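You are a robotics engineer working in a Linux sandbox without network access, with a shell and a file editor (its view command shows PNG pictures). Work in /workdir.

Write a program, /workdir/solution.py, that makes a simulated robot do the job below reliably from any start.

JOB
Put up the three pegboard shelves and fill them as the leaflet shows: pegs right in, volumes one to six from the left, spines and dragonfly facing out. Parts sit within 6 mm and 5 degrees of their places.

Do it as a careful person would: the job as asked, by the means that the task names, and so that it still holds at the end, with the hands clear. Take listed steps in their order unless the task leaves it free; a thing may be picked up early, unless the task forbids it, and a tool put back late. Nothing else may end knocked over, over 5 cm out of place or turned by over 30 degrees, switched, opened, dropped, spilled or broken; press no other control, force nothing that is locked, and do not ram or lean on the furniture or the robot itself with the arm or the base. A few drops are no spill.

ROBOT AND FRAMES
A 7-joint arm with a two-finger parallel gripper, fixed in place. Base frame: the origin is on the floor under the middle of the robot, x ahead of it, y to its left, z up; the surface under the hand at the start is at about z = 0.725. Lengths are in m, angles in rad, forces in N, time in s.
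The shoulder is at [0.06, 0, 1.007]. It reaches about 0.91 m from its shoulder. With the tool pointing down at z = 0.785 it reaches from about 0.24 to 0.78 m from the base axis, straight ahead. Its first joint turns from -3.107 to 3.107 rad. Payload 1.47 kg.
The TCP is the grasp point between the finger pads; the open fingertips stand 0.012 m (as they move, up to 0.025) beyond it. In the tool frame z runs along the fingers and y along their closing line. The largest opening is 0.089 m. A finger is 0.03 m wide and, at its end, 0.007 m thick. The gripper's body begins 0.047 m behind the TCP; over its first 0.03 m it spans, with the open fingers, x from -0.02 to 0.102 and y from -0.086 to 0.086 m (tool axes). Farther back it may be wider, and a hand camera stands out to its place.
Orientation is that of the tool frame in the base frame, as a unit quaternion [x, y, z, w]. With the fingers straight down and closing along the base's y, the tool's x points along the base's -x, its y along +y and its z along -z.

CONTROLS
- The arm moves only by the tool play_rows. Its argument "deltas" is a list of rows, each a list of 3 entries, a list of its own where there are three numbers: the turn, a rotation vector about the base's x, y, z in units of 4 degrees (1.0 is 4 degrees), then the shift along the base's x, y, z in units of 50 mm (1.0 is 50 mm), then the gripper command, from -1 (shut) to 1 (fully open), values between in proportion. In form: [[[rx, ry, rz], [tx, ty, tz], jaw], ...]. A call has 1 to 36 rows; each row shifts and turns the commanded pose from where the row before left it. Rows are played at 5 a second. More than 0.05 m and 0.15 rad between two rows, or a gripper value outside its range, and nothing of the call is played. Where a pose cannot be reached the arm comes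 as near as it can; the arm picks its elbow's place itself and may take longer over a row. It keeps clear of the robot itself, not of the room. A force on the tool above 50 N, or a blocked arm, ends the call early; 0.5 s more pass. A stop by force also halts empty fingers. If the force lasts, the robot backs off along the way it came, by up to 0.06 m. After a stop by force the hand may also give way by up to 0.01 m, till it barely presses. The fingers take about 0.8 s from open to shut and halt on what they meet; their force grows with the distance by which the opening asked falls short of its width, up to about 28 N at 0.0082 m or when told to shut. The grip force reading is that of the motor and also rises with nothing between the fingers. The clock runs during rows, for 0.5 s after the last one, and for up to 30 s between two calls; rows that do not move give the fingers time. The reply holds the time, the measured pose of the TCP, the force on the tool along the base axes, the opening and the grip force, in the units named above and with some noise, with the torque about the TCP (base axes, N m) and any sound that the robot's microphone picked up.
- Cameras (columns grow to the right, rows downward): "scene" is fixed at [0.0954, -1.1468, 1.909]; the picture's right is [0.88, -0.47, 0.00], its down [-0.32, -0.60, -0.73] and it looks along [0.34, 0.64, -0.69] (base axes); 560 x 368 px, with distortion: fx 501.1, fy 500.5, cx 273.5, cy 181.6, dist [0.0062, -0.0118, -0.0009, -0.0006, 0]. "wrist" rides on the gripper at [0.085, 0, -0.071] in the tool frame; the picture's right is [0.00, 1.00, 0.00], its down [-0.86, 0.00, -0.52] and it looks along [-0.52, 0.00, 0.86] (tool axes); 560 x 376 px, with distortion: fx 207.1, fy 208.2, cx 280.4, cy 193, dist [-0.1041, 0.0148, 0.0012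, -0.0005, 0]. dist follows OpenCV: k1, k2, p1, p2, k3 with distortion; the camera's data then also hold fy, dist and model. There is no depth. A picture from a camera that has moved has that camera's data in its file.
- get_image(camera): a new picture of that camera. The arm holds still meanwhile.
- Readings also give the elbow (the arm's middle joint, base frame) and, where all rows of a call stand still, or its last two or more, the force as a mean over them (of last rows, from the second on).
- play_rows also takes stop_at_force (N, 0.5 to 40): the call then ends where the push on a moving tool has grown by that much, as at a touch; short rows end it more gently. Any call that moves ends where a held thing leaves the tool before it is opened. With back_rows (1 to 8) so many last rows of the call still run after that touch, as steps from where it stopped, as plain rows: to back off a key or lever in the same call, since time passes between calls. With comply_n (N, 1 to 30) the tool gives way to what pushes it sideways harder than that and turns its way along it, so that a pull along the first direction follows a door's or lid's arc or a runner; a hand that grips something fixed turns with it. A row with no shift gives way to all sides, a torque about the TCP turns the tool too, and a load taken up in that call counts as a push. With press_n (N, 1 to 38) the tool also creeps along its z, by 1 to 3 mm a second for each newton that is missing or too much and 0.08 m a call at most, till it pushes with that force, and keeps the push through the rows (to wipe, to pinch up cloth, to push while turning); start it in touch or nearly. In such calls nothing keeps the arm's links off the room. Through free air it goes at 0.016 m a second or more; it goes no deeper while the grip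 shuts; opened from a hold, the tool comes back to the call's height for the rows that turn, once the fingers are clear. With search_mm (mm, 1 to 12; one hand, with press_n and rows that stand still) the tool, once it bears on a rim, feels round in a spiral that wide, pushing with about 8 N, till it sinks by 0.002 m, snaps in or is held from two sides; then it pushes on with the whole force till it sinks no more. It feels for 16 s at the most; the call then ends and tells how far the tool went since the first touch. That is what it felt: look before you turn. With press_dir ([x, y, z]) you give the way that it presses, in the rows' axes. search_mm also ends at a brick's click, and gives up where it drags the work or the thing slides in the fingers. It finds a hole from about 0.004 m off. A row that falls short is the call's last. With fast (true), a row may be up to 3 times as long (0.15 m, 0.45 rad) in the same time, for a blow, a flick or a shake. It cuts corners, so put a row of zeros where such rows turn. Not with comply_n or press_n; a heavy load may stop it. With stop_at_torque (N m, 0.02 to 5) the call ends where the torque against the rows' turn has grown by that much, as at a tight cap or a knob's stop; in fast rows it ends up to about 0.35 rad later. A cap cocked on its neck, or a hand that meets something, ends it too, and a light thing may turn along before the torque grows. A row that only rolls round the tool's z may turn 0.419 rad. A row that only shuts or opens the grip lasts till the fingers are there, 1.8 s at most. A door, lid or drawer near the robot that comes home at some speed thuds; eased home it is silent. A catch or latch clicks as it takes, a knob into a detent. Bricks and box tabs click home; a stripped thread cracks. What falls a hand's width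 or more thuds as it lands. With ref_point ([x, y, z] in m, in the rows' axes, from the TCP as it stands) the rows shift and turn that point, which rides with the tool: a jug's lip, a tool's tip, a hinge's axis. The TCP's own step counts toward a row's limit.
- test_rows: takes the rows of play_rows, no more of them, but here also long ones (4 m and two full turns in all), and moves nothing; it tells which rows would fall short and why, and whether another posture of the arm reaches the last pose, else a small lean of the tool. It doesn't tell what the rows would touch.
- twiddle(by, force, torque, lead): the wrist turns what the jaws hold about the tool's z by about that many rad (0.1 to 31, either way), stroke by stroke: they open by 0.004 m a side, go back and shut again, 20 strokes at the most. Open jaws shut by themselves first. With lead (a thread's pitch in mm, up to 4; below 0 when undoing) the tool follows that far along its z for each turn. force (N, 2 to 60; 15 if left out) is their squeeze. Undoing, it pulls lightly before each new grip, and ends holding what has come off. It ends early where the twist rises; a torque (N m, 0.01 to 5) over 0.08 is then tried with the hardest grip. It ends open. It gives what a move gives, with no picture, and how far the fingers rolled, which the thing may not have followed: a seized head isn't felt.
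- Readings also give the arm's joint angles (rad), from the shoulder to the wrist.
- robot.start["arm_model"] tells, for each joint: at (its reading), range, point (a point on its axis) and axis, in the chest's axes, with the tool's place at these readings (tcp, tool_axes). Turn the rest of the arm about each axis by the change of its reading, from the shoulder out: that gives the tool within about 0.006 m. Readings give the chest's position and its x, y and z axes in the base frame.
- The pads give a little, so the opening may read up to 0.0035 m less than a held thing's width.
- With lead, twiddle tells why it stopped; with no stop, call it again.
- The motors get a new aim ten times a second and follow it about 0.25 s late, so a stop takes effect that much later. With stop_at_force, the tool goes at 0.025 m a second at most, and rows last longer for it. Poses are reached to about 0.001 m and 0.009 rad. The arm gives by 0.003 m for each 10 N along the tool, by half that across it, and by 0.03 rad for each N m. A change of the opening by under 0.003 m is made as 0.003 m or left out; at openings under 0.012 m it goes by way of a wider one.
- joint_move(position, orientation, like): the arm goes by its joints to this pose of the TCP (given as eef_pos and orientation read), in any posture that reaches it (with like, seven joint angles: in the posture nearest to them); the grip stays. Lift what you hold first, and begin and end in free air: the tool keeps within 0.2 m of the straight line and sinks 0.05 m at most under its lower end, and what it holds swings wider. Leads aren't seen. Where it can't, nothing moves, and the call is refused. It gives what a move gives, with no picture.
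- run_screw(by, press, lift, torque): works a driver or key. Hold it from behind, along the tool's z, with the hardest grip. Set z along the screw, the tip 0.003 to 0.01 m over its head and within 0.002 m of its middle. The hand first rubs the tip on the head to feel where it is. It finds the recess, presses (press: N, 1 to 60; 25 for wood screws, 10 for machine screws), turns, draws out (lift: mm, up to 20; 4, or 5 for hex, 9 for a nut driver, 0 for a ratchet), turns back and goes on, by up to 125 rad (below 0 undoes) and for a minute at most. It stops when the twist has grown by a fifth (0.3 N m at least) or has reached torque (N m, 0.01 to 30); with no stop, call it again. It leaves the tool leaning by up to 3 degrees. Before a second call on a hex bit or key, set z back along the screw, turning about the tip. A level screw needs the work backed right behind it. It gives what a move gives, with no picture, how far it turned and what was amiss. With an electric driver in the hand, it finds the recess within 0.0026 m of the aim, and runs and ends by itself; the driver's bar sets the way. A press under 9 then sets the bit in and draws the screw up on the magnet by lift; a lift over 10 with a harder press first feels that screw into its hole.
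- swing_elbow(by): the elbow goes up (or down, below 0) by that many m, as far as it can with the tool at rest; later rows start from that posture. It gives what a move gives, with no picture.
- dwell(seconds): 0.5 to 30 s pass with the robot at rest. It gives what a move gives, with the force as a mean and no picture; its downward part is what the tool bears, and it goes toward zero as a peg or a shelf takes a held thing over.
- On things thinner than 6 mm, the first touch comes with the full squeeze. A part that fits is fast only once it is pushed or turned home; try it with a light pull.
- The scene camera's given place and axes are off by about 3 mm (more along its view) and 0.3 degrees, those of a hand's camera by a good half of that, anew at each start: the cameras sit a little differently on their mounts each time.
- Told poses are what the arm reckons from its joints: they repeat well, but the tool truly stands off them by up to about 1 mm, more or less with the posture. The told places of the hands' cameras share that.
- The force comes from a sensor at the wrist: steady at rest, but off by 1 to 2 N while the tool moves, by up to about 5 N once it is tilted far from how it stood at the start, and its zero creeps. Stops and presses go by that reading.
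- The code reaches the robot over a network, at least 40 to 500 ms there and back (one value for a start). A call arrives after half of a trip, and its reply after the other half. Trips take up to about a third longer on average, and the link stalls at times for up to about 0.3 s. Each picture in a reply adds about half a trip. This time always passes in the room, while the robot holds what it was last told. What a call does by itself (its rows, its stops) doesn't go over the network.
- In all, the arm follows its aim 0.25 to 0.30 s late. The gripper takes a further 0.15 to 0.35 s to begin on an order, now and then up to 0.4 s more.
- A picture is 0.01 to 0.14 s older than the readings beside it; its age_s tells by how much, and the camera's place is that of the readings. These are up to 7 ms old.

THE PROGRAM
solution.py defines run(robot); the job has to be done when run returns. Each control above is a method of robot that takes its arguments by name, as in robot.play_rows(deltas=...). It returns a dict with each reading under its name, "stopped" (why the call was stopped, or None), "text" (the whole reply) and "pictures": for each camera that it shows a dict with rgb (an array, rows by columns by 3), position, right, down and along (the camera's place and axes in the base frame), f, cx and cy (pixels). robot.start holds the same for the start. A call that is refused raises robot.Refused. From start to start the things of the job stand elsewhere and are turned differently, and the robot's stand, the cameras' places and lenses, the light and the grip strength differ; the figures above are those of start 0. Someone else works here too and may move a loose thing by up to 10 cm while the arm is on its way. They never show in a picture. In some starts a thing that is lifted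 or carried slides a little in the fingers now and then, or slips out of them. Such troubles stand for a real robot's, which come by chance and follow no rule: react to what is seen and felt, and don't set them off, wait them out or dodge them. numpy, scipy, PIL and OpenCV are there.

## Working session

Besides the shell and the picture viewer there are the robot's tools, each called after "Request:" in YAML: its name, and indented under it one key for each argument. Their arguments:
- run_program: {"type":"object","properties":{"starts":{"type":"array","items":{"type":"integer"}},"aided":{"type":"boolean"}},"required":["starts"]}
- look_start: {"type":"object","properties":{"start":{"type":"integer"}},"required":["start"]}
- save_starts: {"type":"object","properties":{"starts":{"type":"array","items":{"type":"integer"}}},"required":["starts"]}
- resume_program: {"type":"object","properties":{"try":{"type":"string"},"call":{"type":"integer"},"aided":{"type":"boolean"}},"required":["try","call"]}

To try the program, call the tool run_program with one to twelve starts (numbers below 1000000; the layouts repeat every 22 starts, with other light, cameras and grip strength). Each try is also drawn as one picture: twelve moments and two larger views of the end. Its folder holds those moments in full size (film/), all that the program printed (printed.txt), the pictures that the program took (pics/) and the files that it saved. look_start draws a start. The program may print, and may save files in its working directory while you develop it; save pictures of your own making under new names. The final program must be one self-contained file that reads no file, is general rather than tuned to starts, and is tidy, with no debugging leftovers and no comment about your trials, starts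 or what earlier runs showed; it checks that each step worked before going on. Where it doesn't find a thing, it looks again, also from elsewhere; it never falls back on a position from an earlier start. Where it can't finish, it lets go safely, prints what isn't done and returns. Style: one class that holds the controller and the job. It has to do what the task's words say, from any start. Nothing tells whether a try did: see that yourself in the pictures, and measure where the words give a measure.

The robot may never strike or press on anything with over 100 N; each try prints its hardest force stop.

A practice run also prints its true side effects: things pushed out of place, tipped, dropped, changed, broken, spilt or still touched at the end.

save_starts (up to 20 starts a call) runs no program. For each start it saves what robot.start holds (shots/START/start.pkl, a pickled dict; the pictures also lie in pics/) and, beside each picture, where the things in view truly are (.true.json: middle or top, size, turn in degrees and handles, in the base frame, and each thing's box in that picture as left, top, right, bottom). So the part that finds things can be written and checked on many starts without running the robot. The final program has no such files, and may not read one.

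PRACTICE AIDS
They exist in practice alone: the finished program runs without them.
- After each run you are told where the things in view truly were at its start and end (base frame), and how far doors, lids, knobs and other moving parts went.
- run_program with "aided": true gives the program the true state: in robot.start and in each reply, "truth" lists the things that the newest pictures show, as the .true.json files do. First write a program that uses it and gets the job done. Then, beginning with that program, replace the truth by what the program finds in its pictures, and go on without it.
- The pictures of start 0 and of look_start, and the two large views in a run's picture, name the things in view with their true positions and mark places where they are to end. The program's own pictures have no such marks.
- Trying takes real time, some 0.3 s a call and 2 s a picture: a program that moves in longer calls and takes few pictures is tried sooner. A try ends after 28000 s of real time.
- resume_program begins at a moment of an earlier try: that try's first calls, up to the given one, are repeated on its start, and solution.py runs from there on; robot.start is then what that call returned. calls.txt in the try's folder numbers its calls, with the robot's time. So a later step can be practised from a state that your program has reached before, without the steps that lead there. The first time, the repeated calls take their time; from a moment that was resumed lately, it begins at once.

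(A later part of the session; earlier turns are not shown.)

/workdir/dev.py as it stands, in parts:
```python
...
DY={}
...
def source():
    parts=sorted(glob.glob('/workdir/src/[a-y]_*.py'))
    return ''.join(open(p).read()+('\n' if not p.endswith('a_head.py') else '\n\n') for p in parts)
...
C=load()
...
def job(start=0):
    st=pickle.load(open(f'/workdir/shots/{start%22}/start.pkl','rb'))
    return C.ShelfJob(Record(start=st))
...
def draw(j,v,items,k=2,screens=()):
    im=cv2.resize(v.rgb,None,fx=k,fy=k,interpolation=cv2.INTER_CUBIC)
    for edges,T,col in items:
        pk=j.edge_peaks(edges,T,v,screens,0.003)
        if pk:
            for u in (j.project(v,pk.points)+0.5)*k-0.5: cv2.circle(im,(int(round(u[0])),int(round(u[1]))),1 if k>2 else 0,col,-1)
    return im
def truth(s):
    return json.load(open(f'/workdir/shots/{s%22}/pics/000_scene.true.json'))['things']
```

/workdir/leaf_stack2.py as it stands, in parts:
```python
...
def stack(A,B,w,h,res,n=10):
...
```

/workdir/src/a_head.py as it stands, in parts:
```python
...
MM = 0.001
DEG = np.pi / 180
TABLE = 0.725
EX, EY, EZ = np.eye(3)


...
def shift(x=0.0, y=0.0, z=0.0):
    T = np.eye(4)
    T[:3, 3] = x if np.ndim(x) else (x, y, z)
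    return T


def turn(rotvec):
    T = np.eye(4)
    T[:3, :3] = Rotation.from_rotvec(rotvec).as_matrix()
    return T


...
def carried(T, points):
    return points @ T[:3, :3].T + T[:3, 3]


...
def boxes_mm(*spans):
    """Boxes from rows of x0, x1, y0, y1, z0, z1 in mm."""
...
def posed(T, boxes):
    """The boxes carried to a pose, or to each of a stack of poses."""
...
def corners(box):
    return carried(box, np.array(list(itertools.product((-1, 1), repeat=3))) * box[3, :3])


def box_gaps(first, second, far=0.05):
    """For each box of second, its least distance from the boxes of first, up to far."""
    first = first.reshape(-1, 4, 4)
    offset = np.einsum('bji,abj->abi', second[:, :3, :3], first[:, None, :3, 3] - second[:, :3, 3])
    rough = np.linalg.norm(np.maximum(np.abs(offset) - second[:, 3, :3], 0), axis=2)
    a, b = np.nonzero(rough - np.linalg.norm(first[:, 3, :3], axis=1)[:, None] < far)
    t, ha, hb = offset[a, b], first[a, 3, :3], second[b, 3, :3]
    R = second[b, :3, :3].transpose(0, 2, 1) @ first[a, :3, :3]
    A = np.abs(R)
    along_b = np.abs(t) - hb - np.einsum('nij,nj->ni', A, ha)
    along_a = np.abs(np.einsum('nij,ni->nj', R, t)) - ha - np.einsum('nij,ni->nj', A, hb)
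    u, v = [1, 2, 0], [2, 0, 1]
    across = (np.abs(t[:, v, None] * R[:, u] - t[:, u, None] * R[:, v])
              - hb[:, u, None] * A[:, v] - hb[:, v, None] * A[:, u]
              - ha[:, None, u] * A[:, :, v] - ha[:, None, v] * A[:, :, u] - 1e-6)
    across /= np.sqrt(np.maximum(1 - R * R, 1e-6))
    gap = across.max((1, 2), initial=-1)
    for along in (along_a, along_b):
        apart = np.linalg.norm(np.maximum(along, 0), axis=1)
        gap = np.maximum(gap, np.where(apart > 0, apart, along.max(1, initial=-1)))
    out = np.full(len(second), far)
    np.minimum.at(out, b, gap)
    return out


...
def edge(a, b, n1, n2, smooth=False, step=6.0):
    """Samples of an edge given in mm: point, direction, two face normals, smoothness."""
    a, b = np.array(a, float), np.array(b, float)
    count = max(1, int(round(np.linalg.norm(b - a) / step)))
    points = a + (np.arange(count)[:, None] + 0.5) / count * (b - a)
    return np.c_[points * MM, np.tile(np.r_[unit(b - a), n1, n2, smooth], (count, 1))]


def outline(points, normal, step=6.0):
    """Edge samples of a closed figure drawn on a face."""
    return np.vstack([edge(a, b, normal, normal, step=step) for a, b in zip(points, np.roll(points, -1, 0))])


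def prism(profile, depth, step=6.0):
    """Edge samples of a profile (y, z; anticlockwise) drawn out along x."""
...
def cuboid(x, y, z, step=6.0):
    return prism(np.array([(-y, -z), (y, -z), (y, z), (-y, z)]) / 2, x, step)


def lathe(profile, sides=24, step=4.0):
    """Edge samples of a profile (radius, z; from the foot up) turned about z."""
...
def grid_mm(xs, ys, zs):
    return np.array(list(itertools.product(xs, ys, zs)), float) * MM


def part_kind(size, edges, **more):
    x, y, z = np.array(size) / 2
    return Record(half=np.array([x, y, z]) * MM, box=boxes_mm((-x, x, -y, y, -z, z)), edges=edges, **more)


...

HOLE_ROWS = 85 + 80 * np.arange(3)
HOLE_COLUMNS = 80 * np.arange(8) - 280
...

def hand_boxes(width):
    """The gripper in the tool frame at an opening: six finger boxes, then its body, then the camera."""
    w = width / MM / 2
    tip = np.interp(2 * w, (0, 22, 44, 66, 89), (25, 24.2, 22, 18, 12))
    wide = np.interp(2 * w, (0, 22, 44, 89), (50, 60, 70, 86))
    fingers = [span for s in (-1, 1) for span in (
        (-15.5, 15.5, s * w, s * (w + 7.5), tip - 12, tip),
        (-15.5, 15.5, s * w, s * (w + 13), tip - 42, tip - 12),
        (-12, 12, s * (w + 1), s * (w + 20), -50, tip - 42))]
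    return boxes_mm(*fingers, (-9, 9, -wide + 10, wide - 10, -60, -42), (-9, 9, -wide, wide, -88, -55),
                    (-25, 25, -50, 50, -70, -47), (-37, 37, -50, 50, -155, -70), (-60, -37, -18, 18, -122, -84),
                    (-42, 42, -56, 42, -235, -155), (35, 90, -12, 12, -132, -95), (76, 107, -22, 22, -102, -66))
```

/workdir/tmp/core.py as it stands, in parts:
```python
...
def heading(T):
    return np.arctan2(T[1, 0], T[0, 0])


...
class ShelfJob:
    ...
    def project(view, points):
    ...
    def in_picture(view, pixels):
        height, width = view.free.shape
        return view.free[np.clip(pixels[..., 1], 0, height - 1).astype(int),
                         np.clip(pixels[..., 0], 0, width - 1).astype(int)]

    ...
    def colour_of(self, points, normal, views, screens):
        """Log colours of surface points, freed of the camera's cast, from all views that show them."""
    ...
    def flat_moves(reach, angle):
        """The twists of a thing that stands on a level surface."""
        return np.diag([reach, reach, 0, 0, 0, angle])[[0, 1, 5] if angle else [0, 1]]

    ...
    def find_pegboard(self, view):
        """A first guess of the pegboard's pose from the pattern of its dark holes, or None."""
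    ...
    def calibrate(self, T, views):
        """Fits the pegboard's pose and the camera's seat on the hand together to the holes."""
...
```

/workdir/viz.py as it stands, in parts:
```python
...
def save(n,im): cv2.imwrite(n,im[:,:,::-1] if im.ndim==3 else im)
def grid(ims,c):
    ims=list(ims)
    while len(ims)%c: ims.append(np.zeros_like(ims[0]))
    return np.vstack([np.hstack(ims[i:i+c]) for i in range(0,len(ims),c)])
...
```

View /workdir/tmp/m.png

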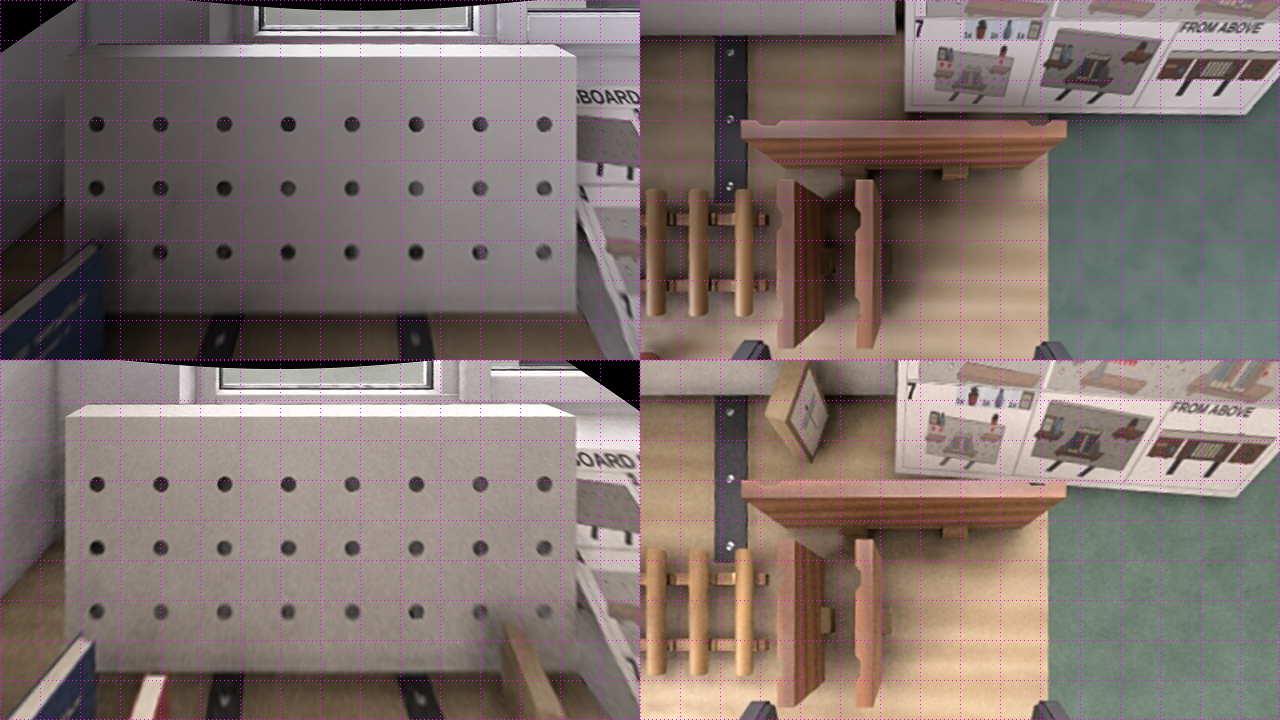

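```bash
cd /workdir
cat > src/d_search.py <<'E'
    # -------------------------------------------------------- looking for parts

    def plane_views(self, views, area, z, screens, from_z):
        """Each view's picture laid on a level plane, with a weight that is zero where screens show."""
        (x0, y0), (x1, y1) = area
        xs, ys = np.arange(x0, x1, CELL), np.arange(y0, y1, CELL)
        plane = np.stack(np.broadcast_arrays(xs, ys[:, None], z), -1).astype(np.float32)
        outlines = [corners(box) for box in screens]
        for view in views:
            eye = view.T[:3, 3]
            if eye[2] < z + 0.05:
                continue
            pixels = self.project(view, plane).astype(np.float32)
            free = self.in_picture(view, pixels).astype(np.uint8)
            for points in outlines:
                if points[:, 2].max() > from_z and points[:, 2].min() < eye[2] - 0.03:
                    drop = eye[2] - np.clip(points[:, 2:], from_z, eye[2] - 0.03)
                    shadow = (eye[:2] + (points[:, :2] - eye[:2]) * (eye[2] - z) / drop - (x0, y0)) / CELL
                    cv2.fillConvexPoly(free, cv2.convexHull(shadow.round().astype(np.int32)), 0)
            steep = (eye[2] - z) ** 2 / ((plane - eye) ** 2).sum(2)
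            weight = cv2.erode(free, np.ones((3, 3))) * np.clip(steep * 2 - 0.4, 0, 1)
            yield cv2.remap(view.level, pixels, None, cv2.INTER_LINEAR), weight.astype(np.float32)

    @staticmethod
    def summits(score, apart, count):
        """The cells of the highest local maxima."""
        top = (score >= cv2.dilate(score, np.ones((apart, apart)))) & (score > 0.01)
        cells = np.argwhere(top)
        return cells[np.argsort(-score[top])[:count]]

    def rectangle_spots(self, views, area, z, size, screens, count):
        """Places (x, y, yaw of the long side) at which the views agree on a level rectangle."""
        second = fourth = 0j
        total = 0.7
        for level, weight in self.plane_views(views, area, z, screens, z + 0.004):
            gx, gy = (cv2.Scharr(level, cv2.CV_32F, dx, 1 - dx, scale=1 / 32) for dx in (1, 0))
            double = (gx * gx - gy * gy).sum(2) + 2j * (gx * gy).sum(2)
            strength = np.sqrt(np.abs(double))
            double /= strength ** 2 + 1e-9
            weight_here = weight * strength / (strength + 0.04)
            second, fourth = second + weight_here * double, fourth + weight_here * double ** 2
            total = total + weight
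        if np.isscalar(total):
            return []
        pad = int(np.hypot(*size) / CELL / 2) + 2
        second, fourth = (np.pad(sums / total, pad).astype(np.complex64) for sums in (second, fourth))
        rows, columns = total.shape
        yaws = np.arange(0, np.pi, min(5 * DEG, 0.009 / size[0]))
        best, best_yaw = np.zeros(total.shape, np.float32), np.zeros(total.shape)
        for yaw in yaws:
            long = np.array([np.cos(yaw), np.sin(yaw)])
            short = np.array([-long[1], long[0]])
            common, signed = 0.6 * (fourth * np.exp(-4j * yaw)).real, (second * np.exp(-2j * yaw)).real
            score = 0
            for response, along, out, taps, share in ((common - signed, long * size[0], short * size[1], 10, 0.3),
                                                      (common + signed, short * size[1], long * size[0], 3, 0.2)):
                response = cv2.GaussianBlur(response.astype(np.float32), (0, 0), 0.8)
                for side in (-0.5, 0.5):
                    cells = (((np.arange(taps)[:, None] + 0.5) / taps - 0.5) * along + side * out) / CELL + pad
                    mean = sum(response[j:j + rows, i:i + columns] for i, j in cells.round().astype(int)) / taps
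                    score = score + share * np.sqrt(np.maximum(mean, 0))
            best_yaw[score > best] = yaw
            best = np.maximum(best, score)
        return [(area[0][0] + i * CELL, area[0][1] + j * CELL, best_yaw[j, i])
                for j, i in self.summits(best, 11, count)]

    def blob_spots(self, views, area, screens, count):
        """Places at which all views show something that has not the table's colour."""
        found, total = 0.0, 0.5
        for level, weight in self.plane_views(views, area, TABLE + 0.035, screens, 0.0):
            tint = np.linalg.norm(level[..., ::2] - level[..., 1:2] - self.table_tint, axis=2)
            found, total = found + weight * np.clip(tint - 0.1, 0, 0.15) / 0.15, total + weight
        if np.isscalar(total):
            return []
        score = cv2.GaussianBlur(((found / total) ** 2).astype(np.float32), (0, 0), 5)
        return [(area[0][0] + i * CELL, area[0][1] + j * CELL, 0.0) for j, i in self.summits(score, 15, count)]

    def looks_of(self, kind, T, views, screens):
        """The colour of each of a kind's marked patches; not a number where one is out of sight."""
        looks = {}
        for name, (points, normal) in KINDS[kind].patches.items():
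            found = self.colour_of(carried(T, points), None if normal is None else T[:3, :3] @ normal, views, screens)
            looks[name] = np.median(found, axis=0) if len(found) > 2 else np.full(3, np.nan)
        return looks

    def likeness(self, kind, looks):
        """How well the colours suit the kind, from 0 to 1."""
        def above(value, limit):
            return 0.8 if np.isnan(value) else float(np.clip(1 + (value - limit) / 0.15, 0, 1))

        red, green, blue = looks['body']
        if kind == 'book':
            return above(0.25 - (red - blue), 0) * above(0.15 - abs(red - green), 0)
        if kind == 'vase':
            return above(blue - red, 0.12) * above(0.25 - (blue - green), 0) * above(0.45 - (green - red), 0)
        if kind == 'plant':
            return above(looks['leaves'][1] - looks['leaves'][2], 0.15) * above(red - blue, 0.2) * above(
                looks['leaves'][1] - looks['leaves'][0], -0.05)
        if kind == 'bookend':
            return above(0.2 - abs(red - blue), 0) * above(0.1 - abs(green - (red + blue) / 2), 0)
        if kind == 'frame':
            return above(red - blue, 0.05) * above(0.22 - (red - green), 0)
        return above(red - blue, 0.15)

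    def candidates(self, kind, spots, views, screens):
        """Fits a kind at each of the spots; the best come first."""
        shape, found = KINDS[kind], []
        for x, y, yaw in spots:
            near = sorted(views, key=lambda view: np.hypot(view.T[0, 3] - x, view.T[1, 3] - y))[:7]
            rests = [shift(x, y, TABLE + shape.height) @ turn(EZ * (yaw + more)) @ shape.rest for more in shape.yaws]
            if self.likeness(kind, self.looks_of(kind, rests[0], near, screens)) < 0.05:
                continue
            fit = max((self.fit(shape.edges, T, near, screens, self.flat_moves(*shape.slack)) for T in rests),
                      key=lambda fit: fit.score)
            fit.kind, fit.views = kind, near
            fit.merit = fit.score * self.likeness(kind, self.looks_of(kind, fit.T, near, screens))
            found.append(fit)
        return sorted(found, key=lambda fit: -fit.merit)

    def search(self, kind, views, area, screens, count):
        """Candidates for a kind standing somewhere in the area."""
        shape = KINDS[kind]
        if shape.top is None:
            spots = self.blob_spots(views, area, screens, count)
        else:
            spots = self.rectangle_spots(views, area, TABLE + shape.top[0], shape.top[1:], screens, count)
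        return self.candidates(kind, spots, views, screens)
E
python - <<'E'
s=open('/workdir/src/a_head.py').read()
a=s.index("def part_kind"); b=s.index("HOLE_ROWS =")
s=s[:a]+'''def part_kind(size, edges, patches, top=None, yaws=(0,), slack=(6, 5), rest=None, height=None, **more):
    """A kind of part, given in mm and degrees.

    patches: surface points and their normal, by name, for colour checks.
    top: height, length and width of the rectangle that it shows from above.
    yaws, slack: the turns to try at a spot, and the range of the fit from each.
    rest, height: its attitude and the height of its middle as it is handed out.
    """
    x, y, z = np.array(size) / 2
    return Record(half=np.array([x, y, z]) * MM, box=boxes_mm((-x, x, -y, y, -z, z)), edges=edges, patches=patches,
                  top=top and np.array(top) * MM, yaws=np.array(yaws) * DEG, slack=(slack[0] * MM, slack[1] * DEG),
                  rest=np.eye(4) if rest is None else rest, height=(height or z) * MM, **more)


def board_kind(length, groove):
    notch = [(-11, -8), (-6, -3), (6, -3), (11, -8)]
    profile = [(y + dy, z) for y in (-groove, groove) for dy, z in notch]
    profile += [(length / 2, -8), (length / 2, 8), (-length / 2, 8), (-length / 2, -8)]
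    return part_kind((105, length, 16), prism(np.array(profile, float), 105, 8),
                     {'body': (grid_mm([-52], range(-60, 61, 15), [2]), -EX)}, top=(111, length, 16), yaws=(0, 180),
                     slack=(6, 2), rest=turn(-EZ * np.pi / 2) @ turn(EY * np.pi / 2), height=58.5, groove=groove * MM)


QUARTER = np.linspace(0, np.pi / 2, 15)
CORE = grid_mm((-6, 0, 6), (-6, 0, 6), [0])
KINDS = {
    'peg': part_kind(
        (147, 19, 19), lathe([(0, -73.5), (7.3, -73.5), (9.5, -70), (9.5, 70), (7.3, 73.5), (0, 73.5)],
                             step=8)[:, [2, 0, 1, 5, 3, 4, 8, 6, 7, 11, 9, 10, 12]],
        {'body': (grid_mm(range(-60, 61, 15), [0], [0]), None)}, top=(21, 147, 19), slack=(6, 3), height=21),
    'short board': board_kind(150, 40),
    'long board': board_kind(290, 120),
    'book': part_kind(
        (90, 22, 130),
        np.vstack([cuboid(90, 22, 130, 8),
                   outline([(-42.5, -9, 63), (43, -9, 63), (43, 9, 63), (-42.5, 9, 63)], EZ, 4)]),
        {'body': (grid_mm(range(-35, 36, 10), (-3, 3), [63]), EZ),
         'left': (grid_mm((-35, -20, 20, 35), [11], (-20, 0, 45, 55)), EY),
         'right': (grid_mm((-35, -20, 20, 35), [-11], (-20, 0, 45, 55)), -EY),
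         'spine': (grid_mm([-45], (-4, 0, 4), range(-30, 56, 8)), -EX),
         'pages': (grid_mm([43], (-4, 0, 4), range(-30, 56, 8)), EX)}, top=(128, 86, 19)),
    'bookend': part_kind(
        (48, 40, 80), prism(np.vstack([(-20, -40), np.c_[40 * np.cos(QUARTER) - 20, 80 * np.sin(QUARTER) - 40]]), 48, 5),
        {'body': (np.vstack([CORE * 2 - (0, 0.002, z) for z in (0, 0.02)]), None)},
        yaws=range(0, 360, 30), slack=(14, 17)),
    'frame': part_kind(
        (22, 68, 88),
        np.vstack([cuboid(22, 68, 88, 5),
                   outline([(-11, -27.5, -37.5), (-11, 27.5, -37.5), (-11, 27.5, 37.5), (-11, -27.5, 37.5)], -EX)]),
        {'body': (grid_mm((-4, 4), range(-24, 25, 12), [44]), EZ),
         'picture': (grid_mm([-11], (-18, -10, 10, 18), (-20, -10, 26, 30)), -EX),
         'back': (grid_mm([11], (-18, -10, 10, 18), (-20, -10, 26, 30)), EX)}, top=(88, 68, 22), yaws=(90, 270)),
    'vase': part_kind(
        (46, 46, 95), lathe([(0, -47.5), (16.5, -47.5), (22.7, -34), (23, -10), (10.7, 22), (10.7, 43), (11.5, 47),
                             (8, 47.5), (0, 0)]),
        {'body': (np.vstack([CORE * 2 - (0, 0, z) for z in (0.01, 0.025)]), None)}, slack=(16, 0)),
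    'plant': part_kind(
        (49, 49, 80), lathe([(0, -40), (18.5, -40), (24.7, 10), (0, 10)]),
        {'body': (CORE * 2 - (0, 0, 0.025), None), 'leaves': (CORE + (0, 0, 0.028), None)}, slack=(16, 0)),
}

'''+s[b:]
s=s.replace("TABLE = 0.725\n","TABLE = 0.725\nCELL = 0.002\n")
s=s.replace("\n\ndef hand_boxes",'''
# The fixed surroundings in the pegboard's frame: the pegboard, its two feet, the wall to its left
# with the window sill, the wall behind it, and the leaflet's easel.
FURNITURE = np.concatenate([
    boxes_mm((0, 40, -320, 320, 0, 331), (-206, 0, 94, 136, 0, 8), (-206, 0, -136, -94, 0, 8),
             (-1500, 400, 494, 700, 0, 1200), (-1500, -375, 412, 500, 135, 195), (130, 400, -1200, 500, 0, 1200)),
    posed(shift(-0.125, 0, 0) @ turn(EY * 37 * DEG), boxes_mm((0, 120, -820, -315, 0, 330)))])


def hand_boxes''')
open('/workdir/src/a_head.py','w').write(s)
E
cat > t_det.py <<'E'
from dev import *
import time
np.set_printoptions(suppress=True,linewidth=200)
def prep(s):
    j=job(s)
    vs=[view(j,f) for f in sorted(glob.glob(f'runs/008_start{s}/pics/*_wrist.png'))[1:]]
    T=j.calibrate(j.find_pegboard(vs[0]),vs); T[2,3]=0.725
    return j,vs,T
if __name__=='__main__':
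  for s in map(int,sys.argv[1:]):
    j,vs,B=prep(s)
    screens=C.posed(B,C.FURNITURE)
    area=((0.22,B[1,3]-0.51),(0.92,B[1,3]+0.49))
    pts=C.carried(B,C.grid_mm(range(-560,-380,20),range(-480,300,20),[0]))
    c=np.median(j.colour_of(pts,None,vs,screens),0)+j.cast; c=np.log(np.exp(c)+7); j.table_tint=c[::2]-c[1]
    tr=truth(s)
    print('== start',s,j.table_tint.round(2))
    for kind,n,cnt in (('book',6,12),('long board',1,4),('short board',2,6),('peg',6,12),('vase',1,10),('plant',1,10),('bookend',2,8),('frame',1,12)):
        t=time.time()
        c=j.search(kind,vs,area,screens,cnt); got=[];line=[]
        for f in c:
            box=C.posed(f.T,C.KINDS[kind].box)
            if C.box_gaps(box,screens[[0]+list(range(3,len(screens)))]).min()<-0.004 and kind!='frame': continue
            if len(got)<n:
                got.append(f); screens=np.concatenate([screens,box])
                d=[np.array(x['centre'][:2])-f.T[:2,3] for x in tr]; k=np.argmin(np.linalg.norm(d,axis=1))
                e=np.linalg.norm(d[k])*1000
                line.append('%.2f/%.2f'%(f.merit,f.score)+('(%.1f)'%e if e<20 else '[%d,%d]'%tuple((f.T[:2,3]-[0,DY[s]])*1000)))
            else: line.append('| %.2f/%.2f'%(f.merit,f.score)); break
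        print(kind,' '.join(line),'t=%.1f'%(time.time()-t))
E
python t_det.py 0 1 3 5 8
```

```text
== start 0 [ 0.06 -0.14]
book 0.62/0.62(3.6) 0.60/0.60(2.3) 0.58/0.58(1.9) 0.57/0.57(1.9) 0.55/0.55(1.4) 0.41/0.41(2.9) | 0.36/0.36 t=1.1
long board 0.56/0.56(2.4) | 0.30/0.30 t=1.6
short board 0.50/0.50(2.1) 0.49/0.49(2.2) | 0.46/0.46 t=1.1
peg 0.52/0.52(1.7) 0.50/0.50(2.1) 0.47/0.47(1.6) 0.46/0.46(1.7) 0.46/0.46(1.8) 0.45/0.45(2.3) | 0.31/0.31 t=1.2
vase 0.43/0.43[402,190] | 0.10/0.15 t=0.5
plant 0.45/0.45[702,-44] | 0.11/0.17 t=0.6
bookend 0.57/0.57(3.3) 0.55/0.55[727,175] | 0.10/0.13 t=2.8
frame 0.62/0.62[531,-353] | 0.26/0.26 t=1.5
== start 1 [ 0.13 -0.19]
book 0.68/0.68(1.1) 0.66/0.66(0.9) 0.63/0.63(0.4) 0.63/0.63(1.3) 0.63/0.63(1.1) 0.53/0.53(1.2) | 0.43/0.43 t=1.1
long board 0.59/0.59(1.1) | 0.28/0.28 t=1.3
short board 0.55/0.55(0.7) 0.55/0.55(1.0) | 0.50/0.50 t=1.1
peg 0.69/0.69(0.7) 0.69/0.69(0.6) 0.68/0.68(0.8) 0.67/0.67(0.9) 0.64/0.64(1.0) 0.62/0.62(0.5) | 0.48/0.48 t=0.9
vase 0.55/0.55[441,362] | 0.20/0.20 t=0.6
plant 0.34/0.40[412,113] | 0.05/0.16 t=0.5
bookend 0.45/0.50[439,255] 0.22/0.54(0.9) t=1.3
frame 0.47/0.64[600,-358] | 0.32/0.42 t=1.6
== start 3 [ 0.2  -0.25]
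book 0.61/0.61(0.7) 0.61/0.61(0.9) 0.60/0.60(1.4) 0.59/0.59(1.2) 0.59/0.59(0.7) 0.38/0.38(0.7) | 0.37/0.37 t=1.0
long board 0.50/0.50(1.0) | 0.28/0.28 t=1.3
short board 0.47/0.47(0.6) 0.44/0.44(0.5) | 0.41/0.41 t=1.1
peg 0.67/0.67(0.2) 0.65/0.65(0.3) 0.65/0.65(0.5) 0.65/0.65(0.7) 0.63/0.63(0.4) 0.59/0.59(0.5) | 0.46/0.46 t=1.0
vase 0.44/0.44[488,237] | 0.08/0.20 t=0.7
plant 0.44/0.44[749,288] | 0.44/0.44 t=0.4
bookend 0.55/0.55(0.6) 0.51/0.51[416,63] | 0.12/0.16 t=4.0
frame 0.49/0.49[401,-294] | 0.31/0.31 t=1.7
== start 5 [ 0.15 -0.19]
book 0.71/0.71(1.3) 0.70/0.70(0.7) 0.68/0.68(0.6) 0.67/0.67(0.7) 0.65/0.65(1.2) 0.47/0.47(0.4) | 0.43/0.43 t=1.1
long board 0.60/0.60(0.9) | 0.31/0.31 t=1.4
short board 0.55/0.55(1.3) 0.54/0.54(1.3) | 0.51/0.51 t=1.1
peg 0.61/0.61(0.7) 0.56/0.56(1.2) 0.54/0.54(0.9) 0.52/0.52(0.4) 0.51/0.51(0.6) 0.50/0.50(0.5) | 0.35/0.35 t=1.3
vase 0.54/0.54[397,274] | 0.09/0.09 t=0.6
plant 0.41/0.41[413,119] t=0.4
bookend 0.60/0.60(0.5) 0.59/0.59[504,458] | 0.13/0.15 t=3.1
frame 0.58/0.58[769,-215] | 0.30/0.30 t=1.5
== start 8 [ 0.18 -0.21]
book 0.67/0.67(1.4) 0.67/0.67(1.6) 0.65/0.65(1.1) 0.65/0.65(1.1) 0.65/0.65(1.2) 0.52/0.52(0.9) | 0.42/0.42 t=1.0
long board 0.59/0.59(0.6) | 0.32/0.32 t=1.2
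short board 0.55/0.55(0.9) 0.54/0.54(0.6) | 0.48/0.48 t=1.3
peg 0.74/0.74(0.9) 0.74/0.74(0.9) 0.72/0.72(1.0) 0.71/0.71(1.3) 0.67/0.67(1.1) 0.64/0.64(0.9) | 0.50/0.50 t=1.0
vase 0.53/0.53[290,176] | 0.10/0.10 t=0.7
plant 0.29/0.29[417,203] t=0.4
bookend 0.52/0.52[488,276] 0.51/0.51(1.2) | 0.17/0.20 t=4.4
frame 0.68/0.68[561,-404] | 0.33/0.33 t=1.5
```

```bash
cd /workdir && python - <<'E'
s=open('/workdir/src/a_head.py').read()
s=s.replace("""ha[:, None, v] * A[:, :, u] - 1e-6)
    across /= np.sqrt(np.maximum(1 - R * R, 1e-6))
    gap = across.max((1, 2), initial=-1)""","""ha[:, None, v] * A[:, :, u])
    gap = np.where(A < 0.9999, across / np.sqrt(np.maximum(1 - R * R, 1e-6)), -1).max((1, 2), initial=-1)""")
open('/workdir/src/a_head.py','w').write(s)
E
(python t_det.py 0 1 2 3 4 5 > tmp/a.txt & python t_det.py 6 7 8 9 10 11 > tmp/b.txt; wait); cat tmp/a.txt tmp/b.txt | sed 's/ t=.*//' | sort -s -k1,1 | grep -v == | sed -E 's/([0-9.]+)\/\1/\1/g; s/0\././g'
```

```text
book .62(3.6) .60(2.3) .58(1.9) .57(1.9) .55(1.4) .41(2.9) | .28
book .68(1.1) .66(.9) .63(.4) .63(1.3) .63(1.1) .53(1.2) | .26
book .63(1.3) .63(1.6) .59(1.2) .56(.8) .56(1.1) .56(.9) | .18/.29
book .61(.7) .61(.9) .60(1.4) .59(1.2) .59(.7) .38(.7) | .30
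book .59(.7) .58(1.8) .56(.5) .55(.6) .51(.5) .37(1.3) | .31
book .71(1.3) .70(.7) .68(.6) .67(.7) .65(1.2) .47(.4)
book .66(1.1) .64(1.0) .60(1.1) .59(.5) .59(.2) .49(.9) | .15/.26
book .69(.4) .68(1.8) .64(.7) .62(.6) .61(1.3) .50(1.5) | .29
book .67(1.4) .67(1.6) .65(1.1) .65(1.1) .65(1.2) .52(.9) | .0.27
book .68(1.0) .63(1.4) .63(1.9) .60(1.4) .59(1.7) .53(1.2) | .22
book .61(1.6) .55(1.1) .52(2.0) .52(2.2) .50(2.5) .49(2.5) | .03/.24
book .60(1.5) .58(1.1) .58(1.9) .53(1.4) .51(.9) .45(1.0)
bookend .57(3.3) .55[727,175] | .1.13
bookend .45/.50[439,255] .22/.54(.9)
bookend .1.16[478,-531]
bookend .55(.6) .51[416,63] | .12/.16
bookend .49(.8) .45[375,-2] | .18/.19
bookend .60(.5) .59[504,458] | .13/.15
bookend .15/.19[244,-531] .13/.16[408,-530] | .13/.17
bookend .59[409,145] .57(1.2) | .14/.18
bookend .52[488,276] .51(1.2) | .17/.20
bookend .61[332,87] .52(1.8) | .24
bookend .58[459,191] .11/.16[237,-533] | .11/.12
bookend .14/.17[537,-528] .13/.16[410,-528] | .13/.17
frame .62[531,-353] | .26
frame .47/.64[600,-358] | .32/.42
frame .54[405,-111] | .29
frame .49[401,-294] | .31
frame .55[574,-472] | .22
frame .58[769,-215] | .30
frame .60[426,-155] | .31
frame .56[359,-331] | .26
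frame .68[561,-404] | .33
frame .68[587,-449] | .37
frame .65[576,-386] | .30
frame .58[467,-389] | .30
long board .56(2.4) | .30
long board .59(1.1) | .28
long board .55(.9) | .35
long board .50(1.0) | .28
long board .53(.4) | .29
long board .60(.9) | .31
long board .59(1.0) | .32
long board .63(.9) | .35
long board .59(.6) | .32
long board .58(1.6) | .35
long board .56(.8) | .31
long board .54(.5) | .31
peg .52(1.7) .50(2.1) .47(1.6) .46(1.7) .46(1.8) .45(2.3) | .28
peg .69(.7) .69(.6) .68(.8) .67(.9) .64(1.0) .62(.5) | .34
peg .76(1.1) .76(.7) .75(1.2) .72(1.1) .70(1.0) .70(.7) | .35
peg .67(.2) .65(.3) .65(.5) .65(.7) .63(.4) .59(.5) | .23
peg .50(1.0) .47(1.4) .45(.7) .43(1.2) .42(.9) .36(1.5) | .22
peg .61(.7) .56(1.2) .54(.9) .52(.4) .51(.6) .50(.5) | .31
peg .66(.8) .63(.7) .63(.6) .63(.9) .62(.7) .60(.6) | .27
peg .68(1.5) .66(1.5) .65(1.5) .63(1.4) .61(1.6) .59(1.6) | .28
peg .74(.9) .74(.9) .72(1.0) .71(1.3) .67(1.1) .64(.9) | .33
peg .71(1.8) .67(1.9) .65(2.1) .65(1.9) .65(2.0) .63(1.9) | .31
peg .65(1.5) .65(1.2) .60(1.7) .59(1.7) .57(1.8) .53(1.6)
peg .73(1.5) .68(1.8) .67(1.0) .65(1.3) .61(1.5) .61(1.3) | .34
plant .45[702,-44] | .11/.17
plant .34/.40[412,113] | .05/.16
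plant .51[713,-11] | .06/.11
plant .44[749,288]
plant .33[424,-175] | .04/.06
plant .41[413,119]
plant .44[400,79]
plant .45[406,-9] | .18/.22
plant .29[417,203]
plant .43[384,-159]
plant .53[477,383]
plant .43[398,-101]
short board .50(2.1) .49(2.2)
short board .55(.7) .55(1.0)
short board .60(.7) .53(.7)
short board .47(.6) .44(.5) | .27
short board .44(.9) .43(.7) | .23
short board .55(1.3) .54(1.3)
short board .53(.7) .52(.8)
short board .57(1.6) .54(1.5)
short board .55(.9) .54(.6) | .30
short board .55(2.1) .54(2.1)
short board .53(1.3) .52(1.2)
short board .49(1.6) .47(1.0) | .31
vase .43[402,190] | .1.15
vase .55[441,362] | .20
vase .50[405,219] | .08
vase .44[488,237] | .08/.20
vase .45[395,394] | .10
vase .54[397,274] | .09
vase .48[832,354] | .12
vase .64[479,334] | .11
vase .53[290,176] | .10
vase .52[415,235] | .17/.20
vase .45[420,82] | .11
vase .51[432,120] | .09/.11
```

```bash
cd /workdir && cat > t_be.py <<'E'
from t_det import *
ims=[]
for s in range(12):
    j,vs,B=prep(s)
    screens=C.posed(B,C.FURNITURE)
    t=[x for x in truth(s) if 'bookend' in x['name']][0]
    for b in truth(s):
        if 'volume' in b['name']: screens=np.concatenate([screens,C.posed(C.shift(b['centre'])@C.turn(C.EZ*np.radians(b['yaw']+90)),C.KINDS['book'].box)])
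    T=C.shift(t['centre'])
    near=sorted(vs,key=lambda v:np.hypot(*(v.T[:2,3]-T[:2,3])))[:7]
    lk=j.looks_of('bookend',T,near,screens)['body']
    pts=C.carried(B,C.grid_mm(range(-560,-380,20),range(-480,300,20),[0]))
    c=np.median(j.colour_of(pts,None,vs,screens),0)
    print(s,t['centre'],t['yaw'],lk.round(2),'rb %.2f'%(lk[0]-lk[2]),'table',c.round(2),'rb %.2f'%(c[0]-c[2]))
    if s in (2,6,10,11):
        for v in near[:6]:
            u=j.project(v,T[:3,3]).astype(int); im=cv2.copyMakeBorder(v.rgb,200,200,200,200,0); u=np.clip(u,-100,[660,470])+200
            ims.append(cv2.resize(im[u[1]-50:u[1]+50,u[0]-50:u[0]+50],None,fx=2,fy=2))
viz.save('tmp/m.png',viz.grid(ims,6))
E
python t_be.py
```

```text
0 [0.467, 0.432, 0.765] -43.0 [4.18 4.2  4.23] rb -0.05 table [5.06 4.99 4.85] rb 0.21
1 [0.352, 0.373, 0.765] -82.0 [4.5  4.62 4.79] rb -0.29 table [5.27 5.26 5.2 ] rb 0.06
2 [0.495, 0.269, 0.765] 100.0 [4.19 4.24 4.33] rb -0.13 table [5.02 4.99 4.93] rb 0.09
3 [0.432, 0.233, 0.765] -110.0 [4.26 4.25 4.23] rb 0.03 table [5.13 5.03 4.87] rb 0.27
4 [0.491, 0.286, 0.765] -159.0 [4.51 4.54 4.56] rb -0.05 table [5.28 5.2  5.05] rb 0.23
5 [0.505, 0.211, 0.765] 94.0 [4.41 4.42 4.44] rb -0.03 table [5.31 5.22 5.08] rb 0.24
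6 [0.361, 0.209, 0.765] 38.0 [4.2  4.22 4.22] rb -0.03 table [5.29 5.23 5.09] rb 0.20
7 [0.511, 0.262, 0.765] 40.0 [4.   3.99 4.01] rb -0.01 table [5.15 5.06 4.9 ] rb 0.25
8 [0.391, 0.37, 0.765] 102.0 [3.8  3.81 3.83] rb -0.03 table [4.84 4.75 4.6 ] rb 0.24
9 [0.758, 0.324, 0.765] -77.0 [3.55 3.52 3.47] rb 0.08 table [5.25 5.18 5.05] rb 0.20
10 [0.33, 0.329, 0.765] 144.0 [4.5  4.45 4.43] rb 0.07 table [5.14 5.05 4.89] rb 0.25
11 [0.512, 0.401, 0.765] 78.0 [3.82 3.82 3.85] rb -0.03 table [4.81 4.72 4.58] rb 0.23
```

View /workdir/tmp/m.png

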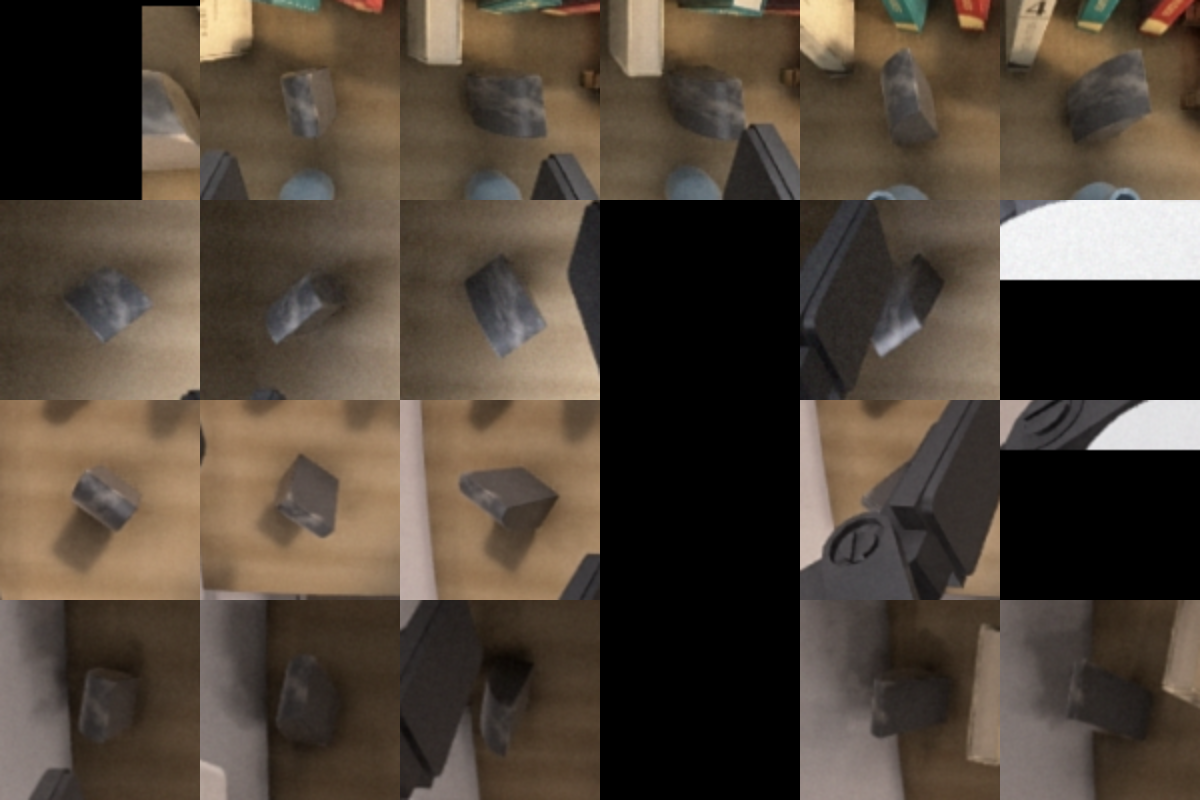

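```bash
cd /workdir && python - <<'E'
s=open('/workdir/src/d_search.py').read()
a=s.index("    def blob_spots"); b=s.index("    def looks_of")
s=s[:a]+'''    def blob_spots(self, views, area, screens, count):
        """Places at which all views show something darker than the surface round it, or of another tint."""
        found, total = 0.0, 0.3
        for level, weight in self.plane_views(views, area, TABLE + 0.035, screens, 0.0):
            shown = (weight > 0).astype(np.float32)
            odd = level - cv2.blur(level * shown[..., None], (61, 61)) / (cv2.blur(shown, (61, 61))[..., None] + 1e-6)
            tint = np.linalg.norm(odd[..., ::2] - odd[..., 1:2], axis=2)
            found = found + weight * np.clip(tint / 0.15 + np.maximum(-odd.mean(2), 0) / 0.5 - 0.3, 0, 1)
            total = total + weight
        if np.isscalar(total):
            return []
        score = cv2.GaussianBlur(((found / total) ** 2).astype(np.float32), (0, 0), 5)
        return [(area[0][0] + i * CELL, area[0][1] + j * CELL, 0.0) for j, i in self.summits(score, 15, count)]

'''+s[b:]
s=s.replace("""            near = sorted(views, key=lambda view: np.hypot(view.T[0, 3] - x, view.T[1, 3] - y))[:7]
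""","""            middle = np.array([x, y, TABLE + shape.height])
            near = sorted((view for view in views if self.in_picture(view, self.project(view, middle))),
                          key=lambda view: np.linalg.norm(view.T[:3, 3] - middle))[:7]
""")
s=s.replace("above(0.2 - abs(red - blue), 0) * above(0.1 - abs(green - (red + blue) / 2), 0)","above(0.3 - abs(red - blue), 0) * above(0.1 - abs(green - (red + blue) / 2), 0)")
s=s.replace("above(red - blue, 0.05) * above(0.22","above(red - blue, -0.05) * above(0.22")
open('/workdir/src/d_search.py','w').write(s)
s=open('/workdir/src/a_head.py').read()
s=s.replace("""(0, 120, -820, -315, 0, 330)))])
""","""(0, 120, -820, -315, 0, 330)))])
# Flat areas that have not the table's colour: the mat, and the floor beyond the table's front edge.
NOT_TABLE = boxes_mm((-620, 130, -1200, -508, 0, 3), (-1500, -612, -1200, 500, -2, 1))
""")
open('/workdir/src/a_head.py','w').write(s)
s=open('/workdir/t_det.py').read()
s=s.replace("screens=C.posed(B,C.FURNITURE)","screens=C.posed(B,np.concatenate([C.FURNITURE,C.NOT_TABLE]))")
s=s.replace("for kind,n,cnt in (('book',6,12),('long board',1,4),('short board',2,6),('peg',6,12),('vase',1,10),('plant',1,10),('bookend',2,8),('frame',1,12)):","for kind,n,cnt in (('book',6,12),('long board',1,4),('short board',2,6),('peg',6,12),('vase',1,12),('plant',1,12),('bookend',2,10),('frame',1,12)):")
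open('/workdir/t_det.py','w').write(s)
E
(python t_det.py 0 1 2 3 4 5 > tmp/a.txt & python t_det.py 6 7 8 9 10 11 > tmp/b.txt; wait); cat tmp/a.txt tmp/b.txt | sed 's/ t=.*//' | sort -s -k1,1 | grep -E "^(bookend|plant|vase|frame)" | sed -E 's/ ([0-9.]+)\/\1/ \1/g' | paste - - -
```

```text
bookend 0.56(3.3) 0.54[727,175] | 0.28	bookend 0.55(0.9) 0.50[439,255] | 0.30	bookend 0.55[524,383] 0.48(0.9) | 0.25/0.27
bookend 0.55[416,63] 0.54(0.4)	bookend 0.48(0.8) 0.44[376,-2]	bookend 0.58[504,458] 0.58(0.7) | 0.30
bookend 0.56(1.1) 0.55[511,216] | 0.13/0.27	bookend 0.60[409,145] 0.57(1.2) | 0.32	bookend 0.54(0.8) 0.52[488,276]
bookend 0.63[332,88] 0.28[788,276] | 0.27	bookend 0.53[459,191] 0.53(1.8)	bookend 0.57[406,296] 0.42(1.8) | 0.18
frame 0.65[531,-353] | 0.27	frame 0.65[600,-358] | 0.43	frame 0.51[405,-111] | 0.30
frame 0.45[401,-294] | 0.30	frame 0.54[574,-472] | 0.23	frame 0.58[769,-215] | 0.29
frame 0.55[426,-155] | 0.28	frame 0.55[359,-331] | 0.30	frame 0.67[561,-404] | 0.35
frame 0.66[587,-449] | 0.46	frame 0.64[576,-386] | 0.31	frame 0.55[466,-389] | 0.33
plant 0.45[701,-44] | 0.07/0.15	plant 0.45[412,113] | 0.10/0.17	plant 0.51[713,-10] | 0.00/0.21
plant 0.46[749,288]	plant 0.40[423,-174]	plant 0.48[413,120]
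plant 0.44[401,79]	plant 0.46[406,-12]	plant 0.46[409,201] | 0.12/0.21
plant 0.47[385,-160] | 0.04/0.17	plant 0.53[480,382] | 0.00/0.22	plant 0.44[398,-101] | 0.00/0.16
vase 0.40[402,190] | 0.11/0.21	vase 0.54[441,362] | 0.20	vase 0.49[405,220] | 0.16/0.19
vase 0.44[488,237] | 0.07/0.16	vase 0.44[395,394] | 0.07/0.15	vase 0.51[397,274] | 0.04/0.18
vase 0.49[831,354]	vase 0.62[479,334] | 0.11/0.19	vase 0.51[290,176] | 0.02/0.16
vase 0.51[415,235] | 0.07/0.17	vase 0.41[419,81] | 0.00/0.20	vase 0.49[432,120] | 0.10/0.18
```

```bash
cd /workdir && ls src && wc -l src/* && cat > t_be2.py <<'E'
from t_det import *
j,vs,B=prep(9)
T=C.shift(0.758,0.324,0.765); ims=[]
near=sorted((v for v in vs if j.in_picture(v,j.project(v,T[:3,3]))),key=lambda v:np.linalg.norm(v.T[:3,3]-T[:3,3]))[:6]
for v in near:
    u=j.project(v,T[:3,3]).astype(int); im=cv2.copyMakeBorder(v.rgb,200,200,200,200,0); u=u+200
    ims.append(cv2.resize(np.clip(im[u[1]-50:u[1]+50,u[0]-50:u[0]+50]*2.0,0,255).astype(np.uint8),None,fx=2,fy=2))
viz.save('tmp/m.png',viz.grid(ims,6))
screens=C.posed(B,C.FURNITURE)
for b in truth(9):
    if 'volume' in b['name']: screens=np.concatenate([screens,C.posed(C.shift(b['centre'])@C.turn(C.EZ*np.radians(b['yaw']+90)),C.KINDS['book'].box)])
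print(np.round(j.blob_spots(vs,((0.62,0.1),(0.92,0.54)),screens,6),3))
for f in j.candidates('bookend',[(0.758,0.324,0)],vs,screens): print(f.T[:3,3],np.degrees(C.heading(f.T)),f.score,f.count)
E
python t_be2.py
```

```text
a_head.py
b_init.py
c_vision.py
d_search.py
  273 src/a_head.py
    6 src/b_init.py
  196 src/c_vision.py
  132 src/d_search.py
  607 total
[[0.736 0.326 0.   ]
 [0.788 0.324 0.   ]
 [0.668 0.18  0.   ]
 [0.62  0.244 0.   ]
 [0.62  0.144 0.   ]
 [0.68  0.278 0.   ]]
[0.75654359 0.32290397 0.765     ] -166.66503707560244 0.5180898267702628 462.8494723206756
```

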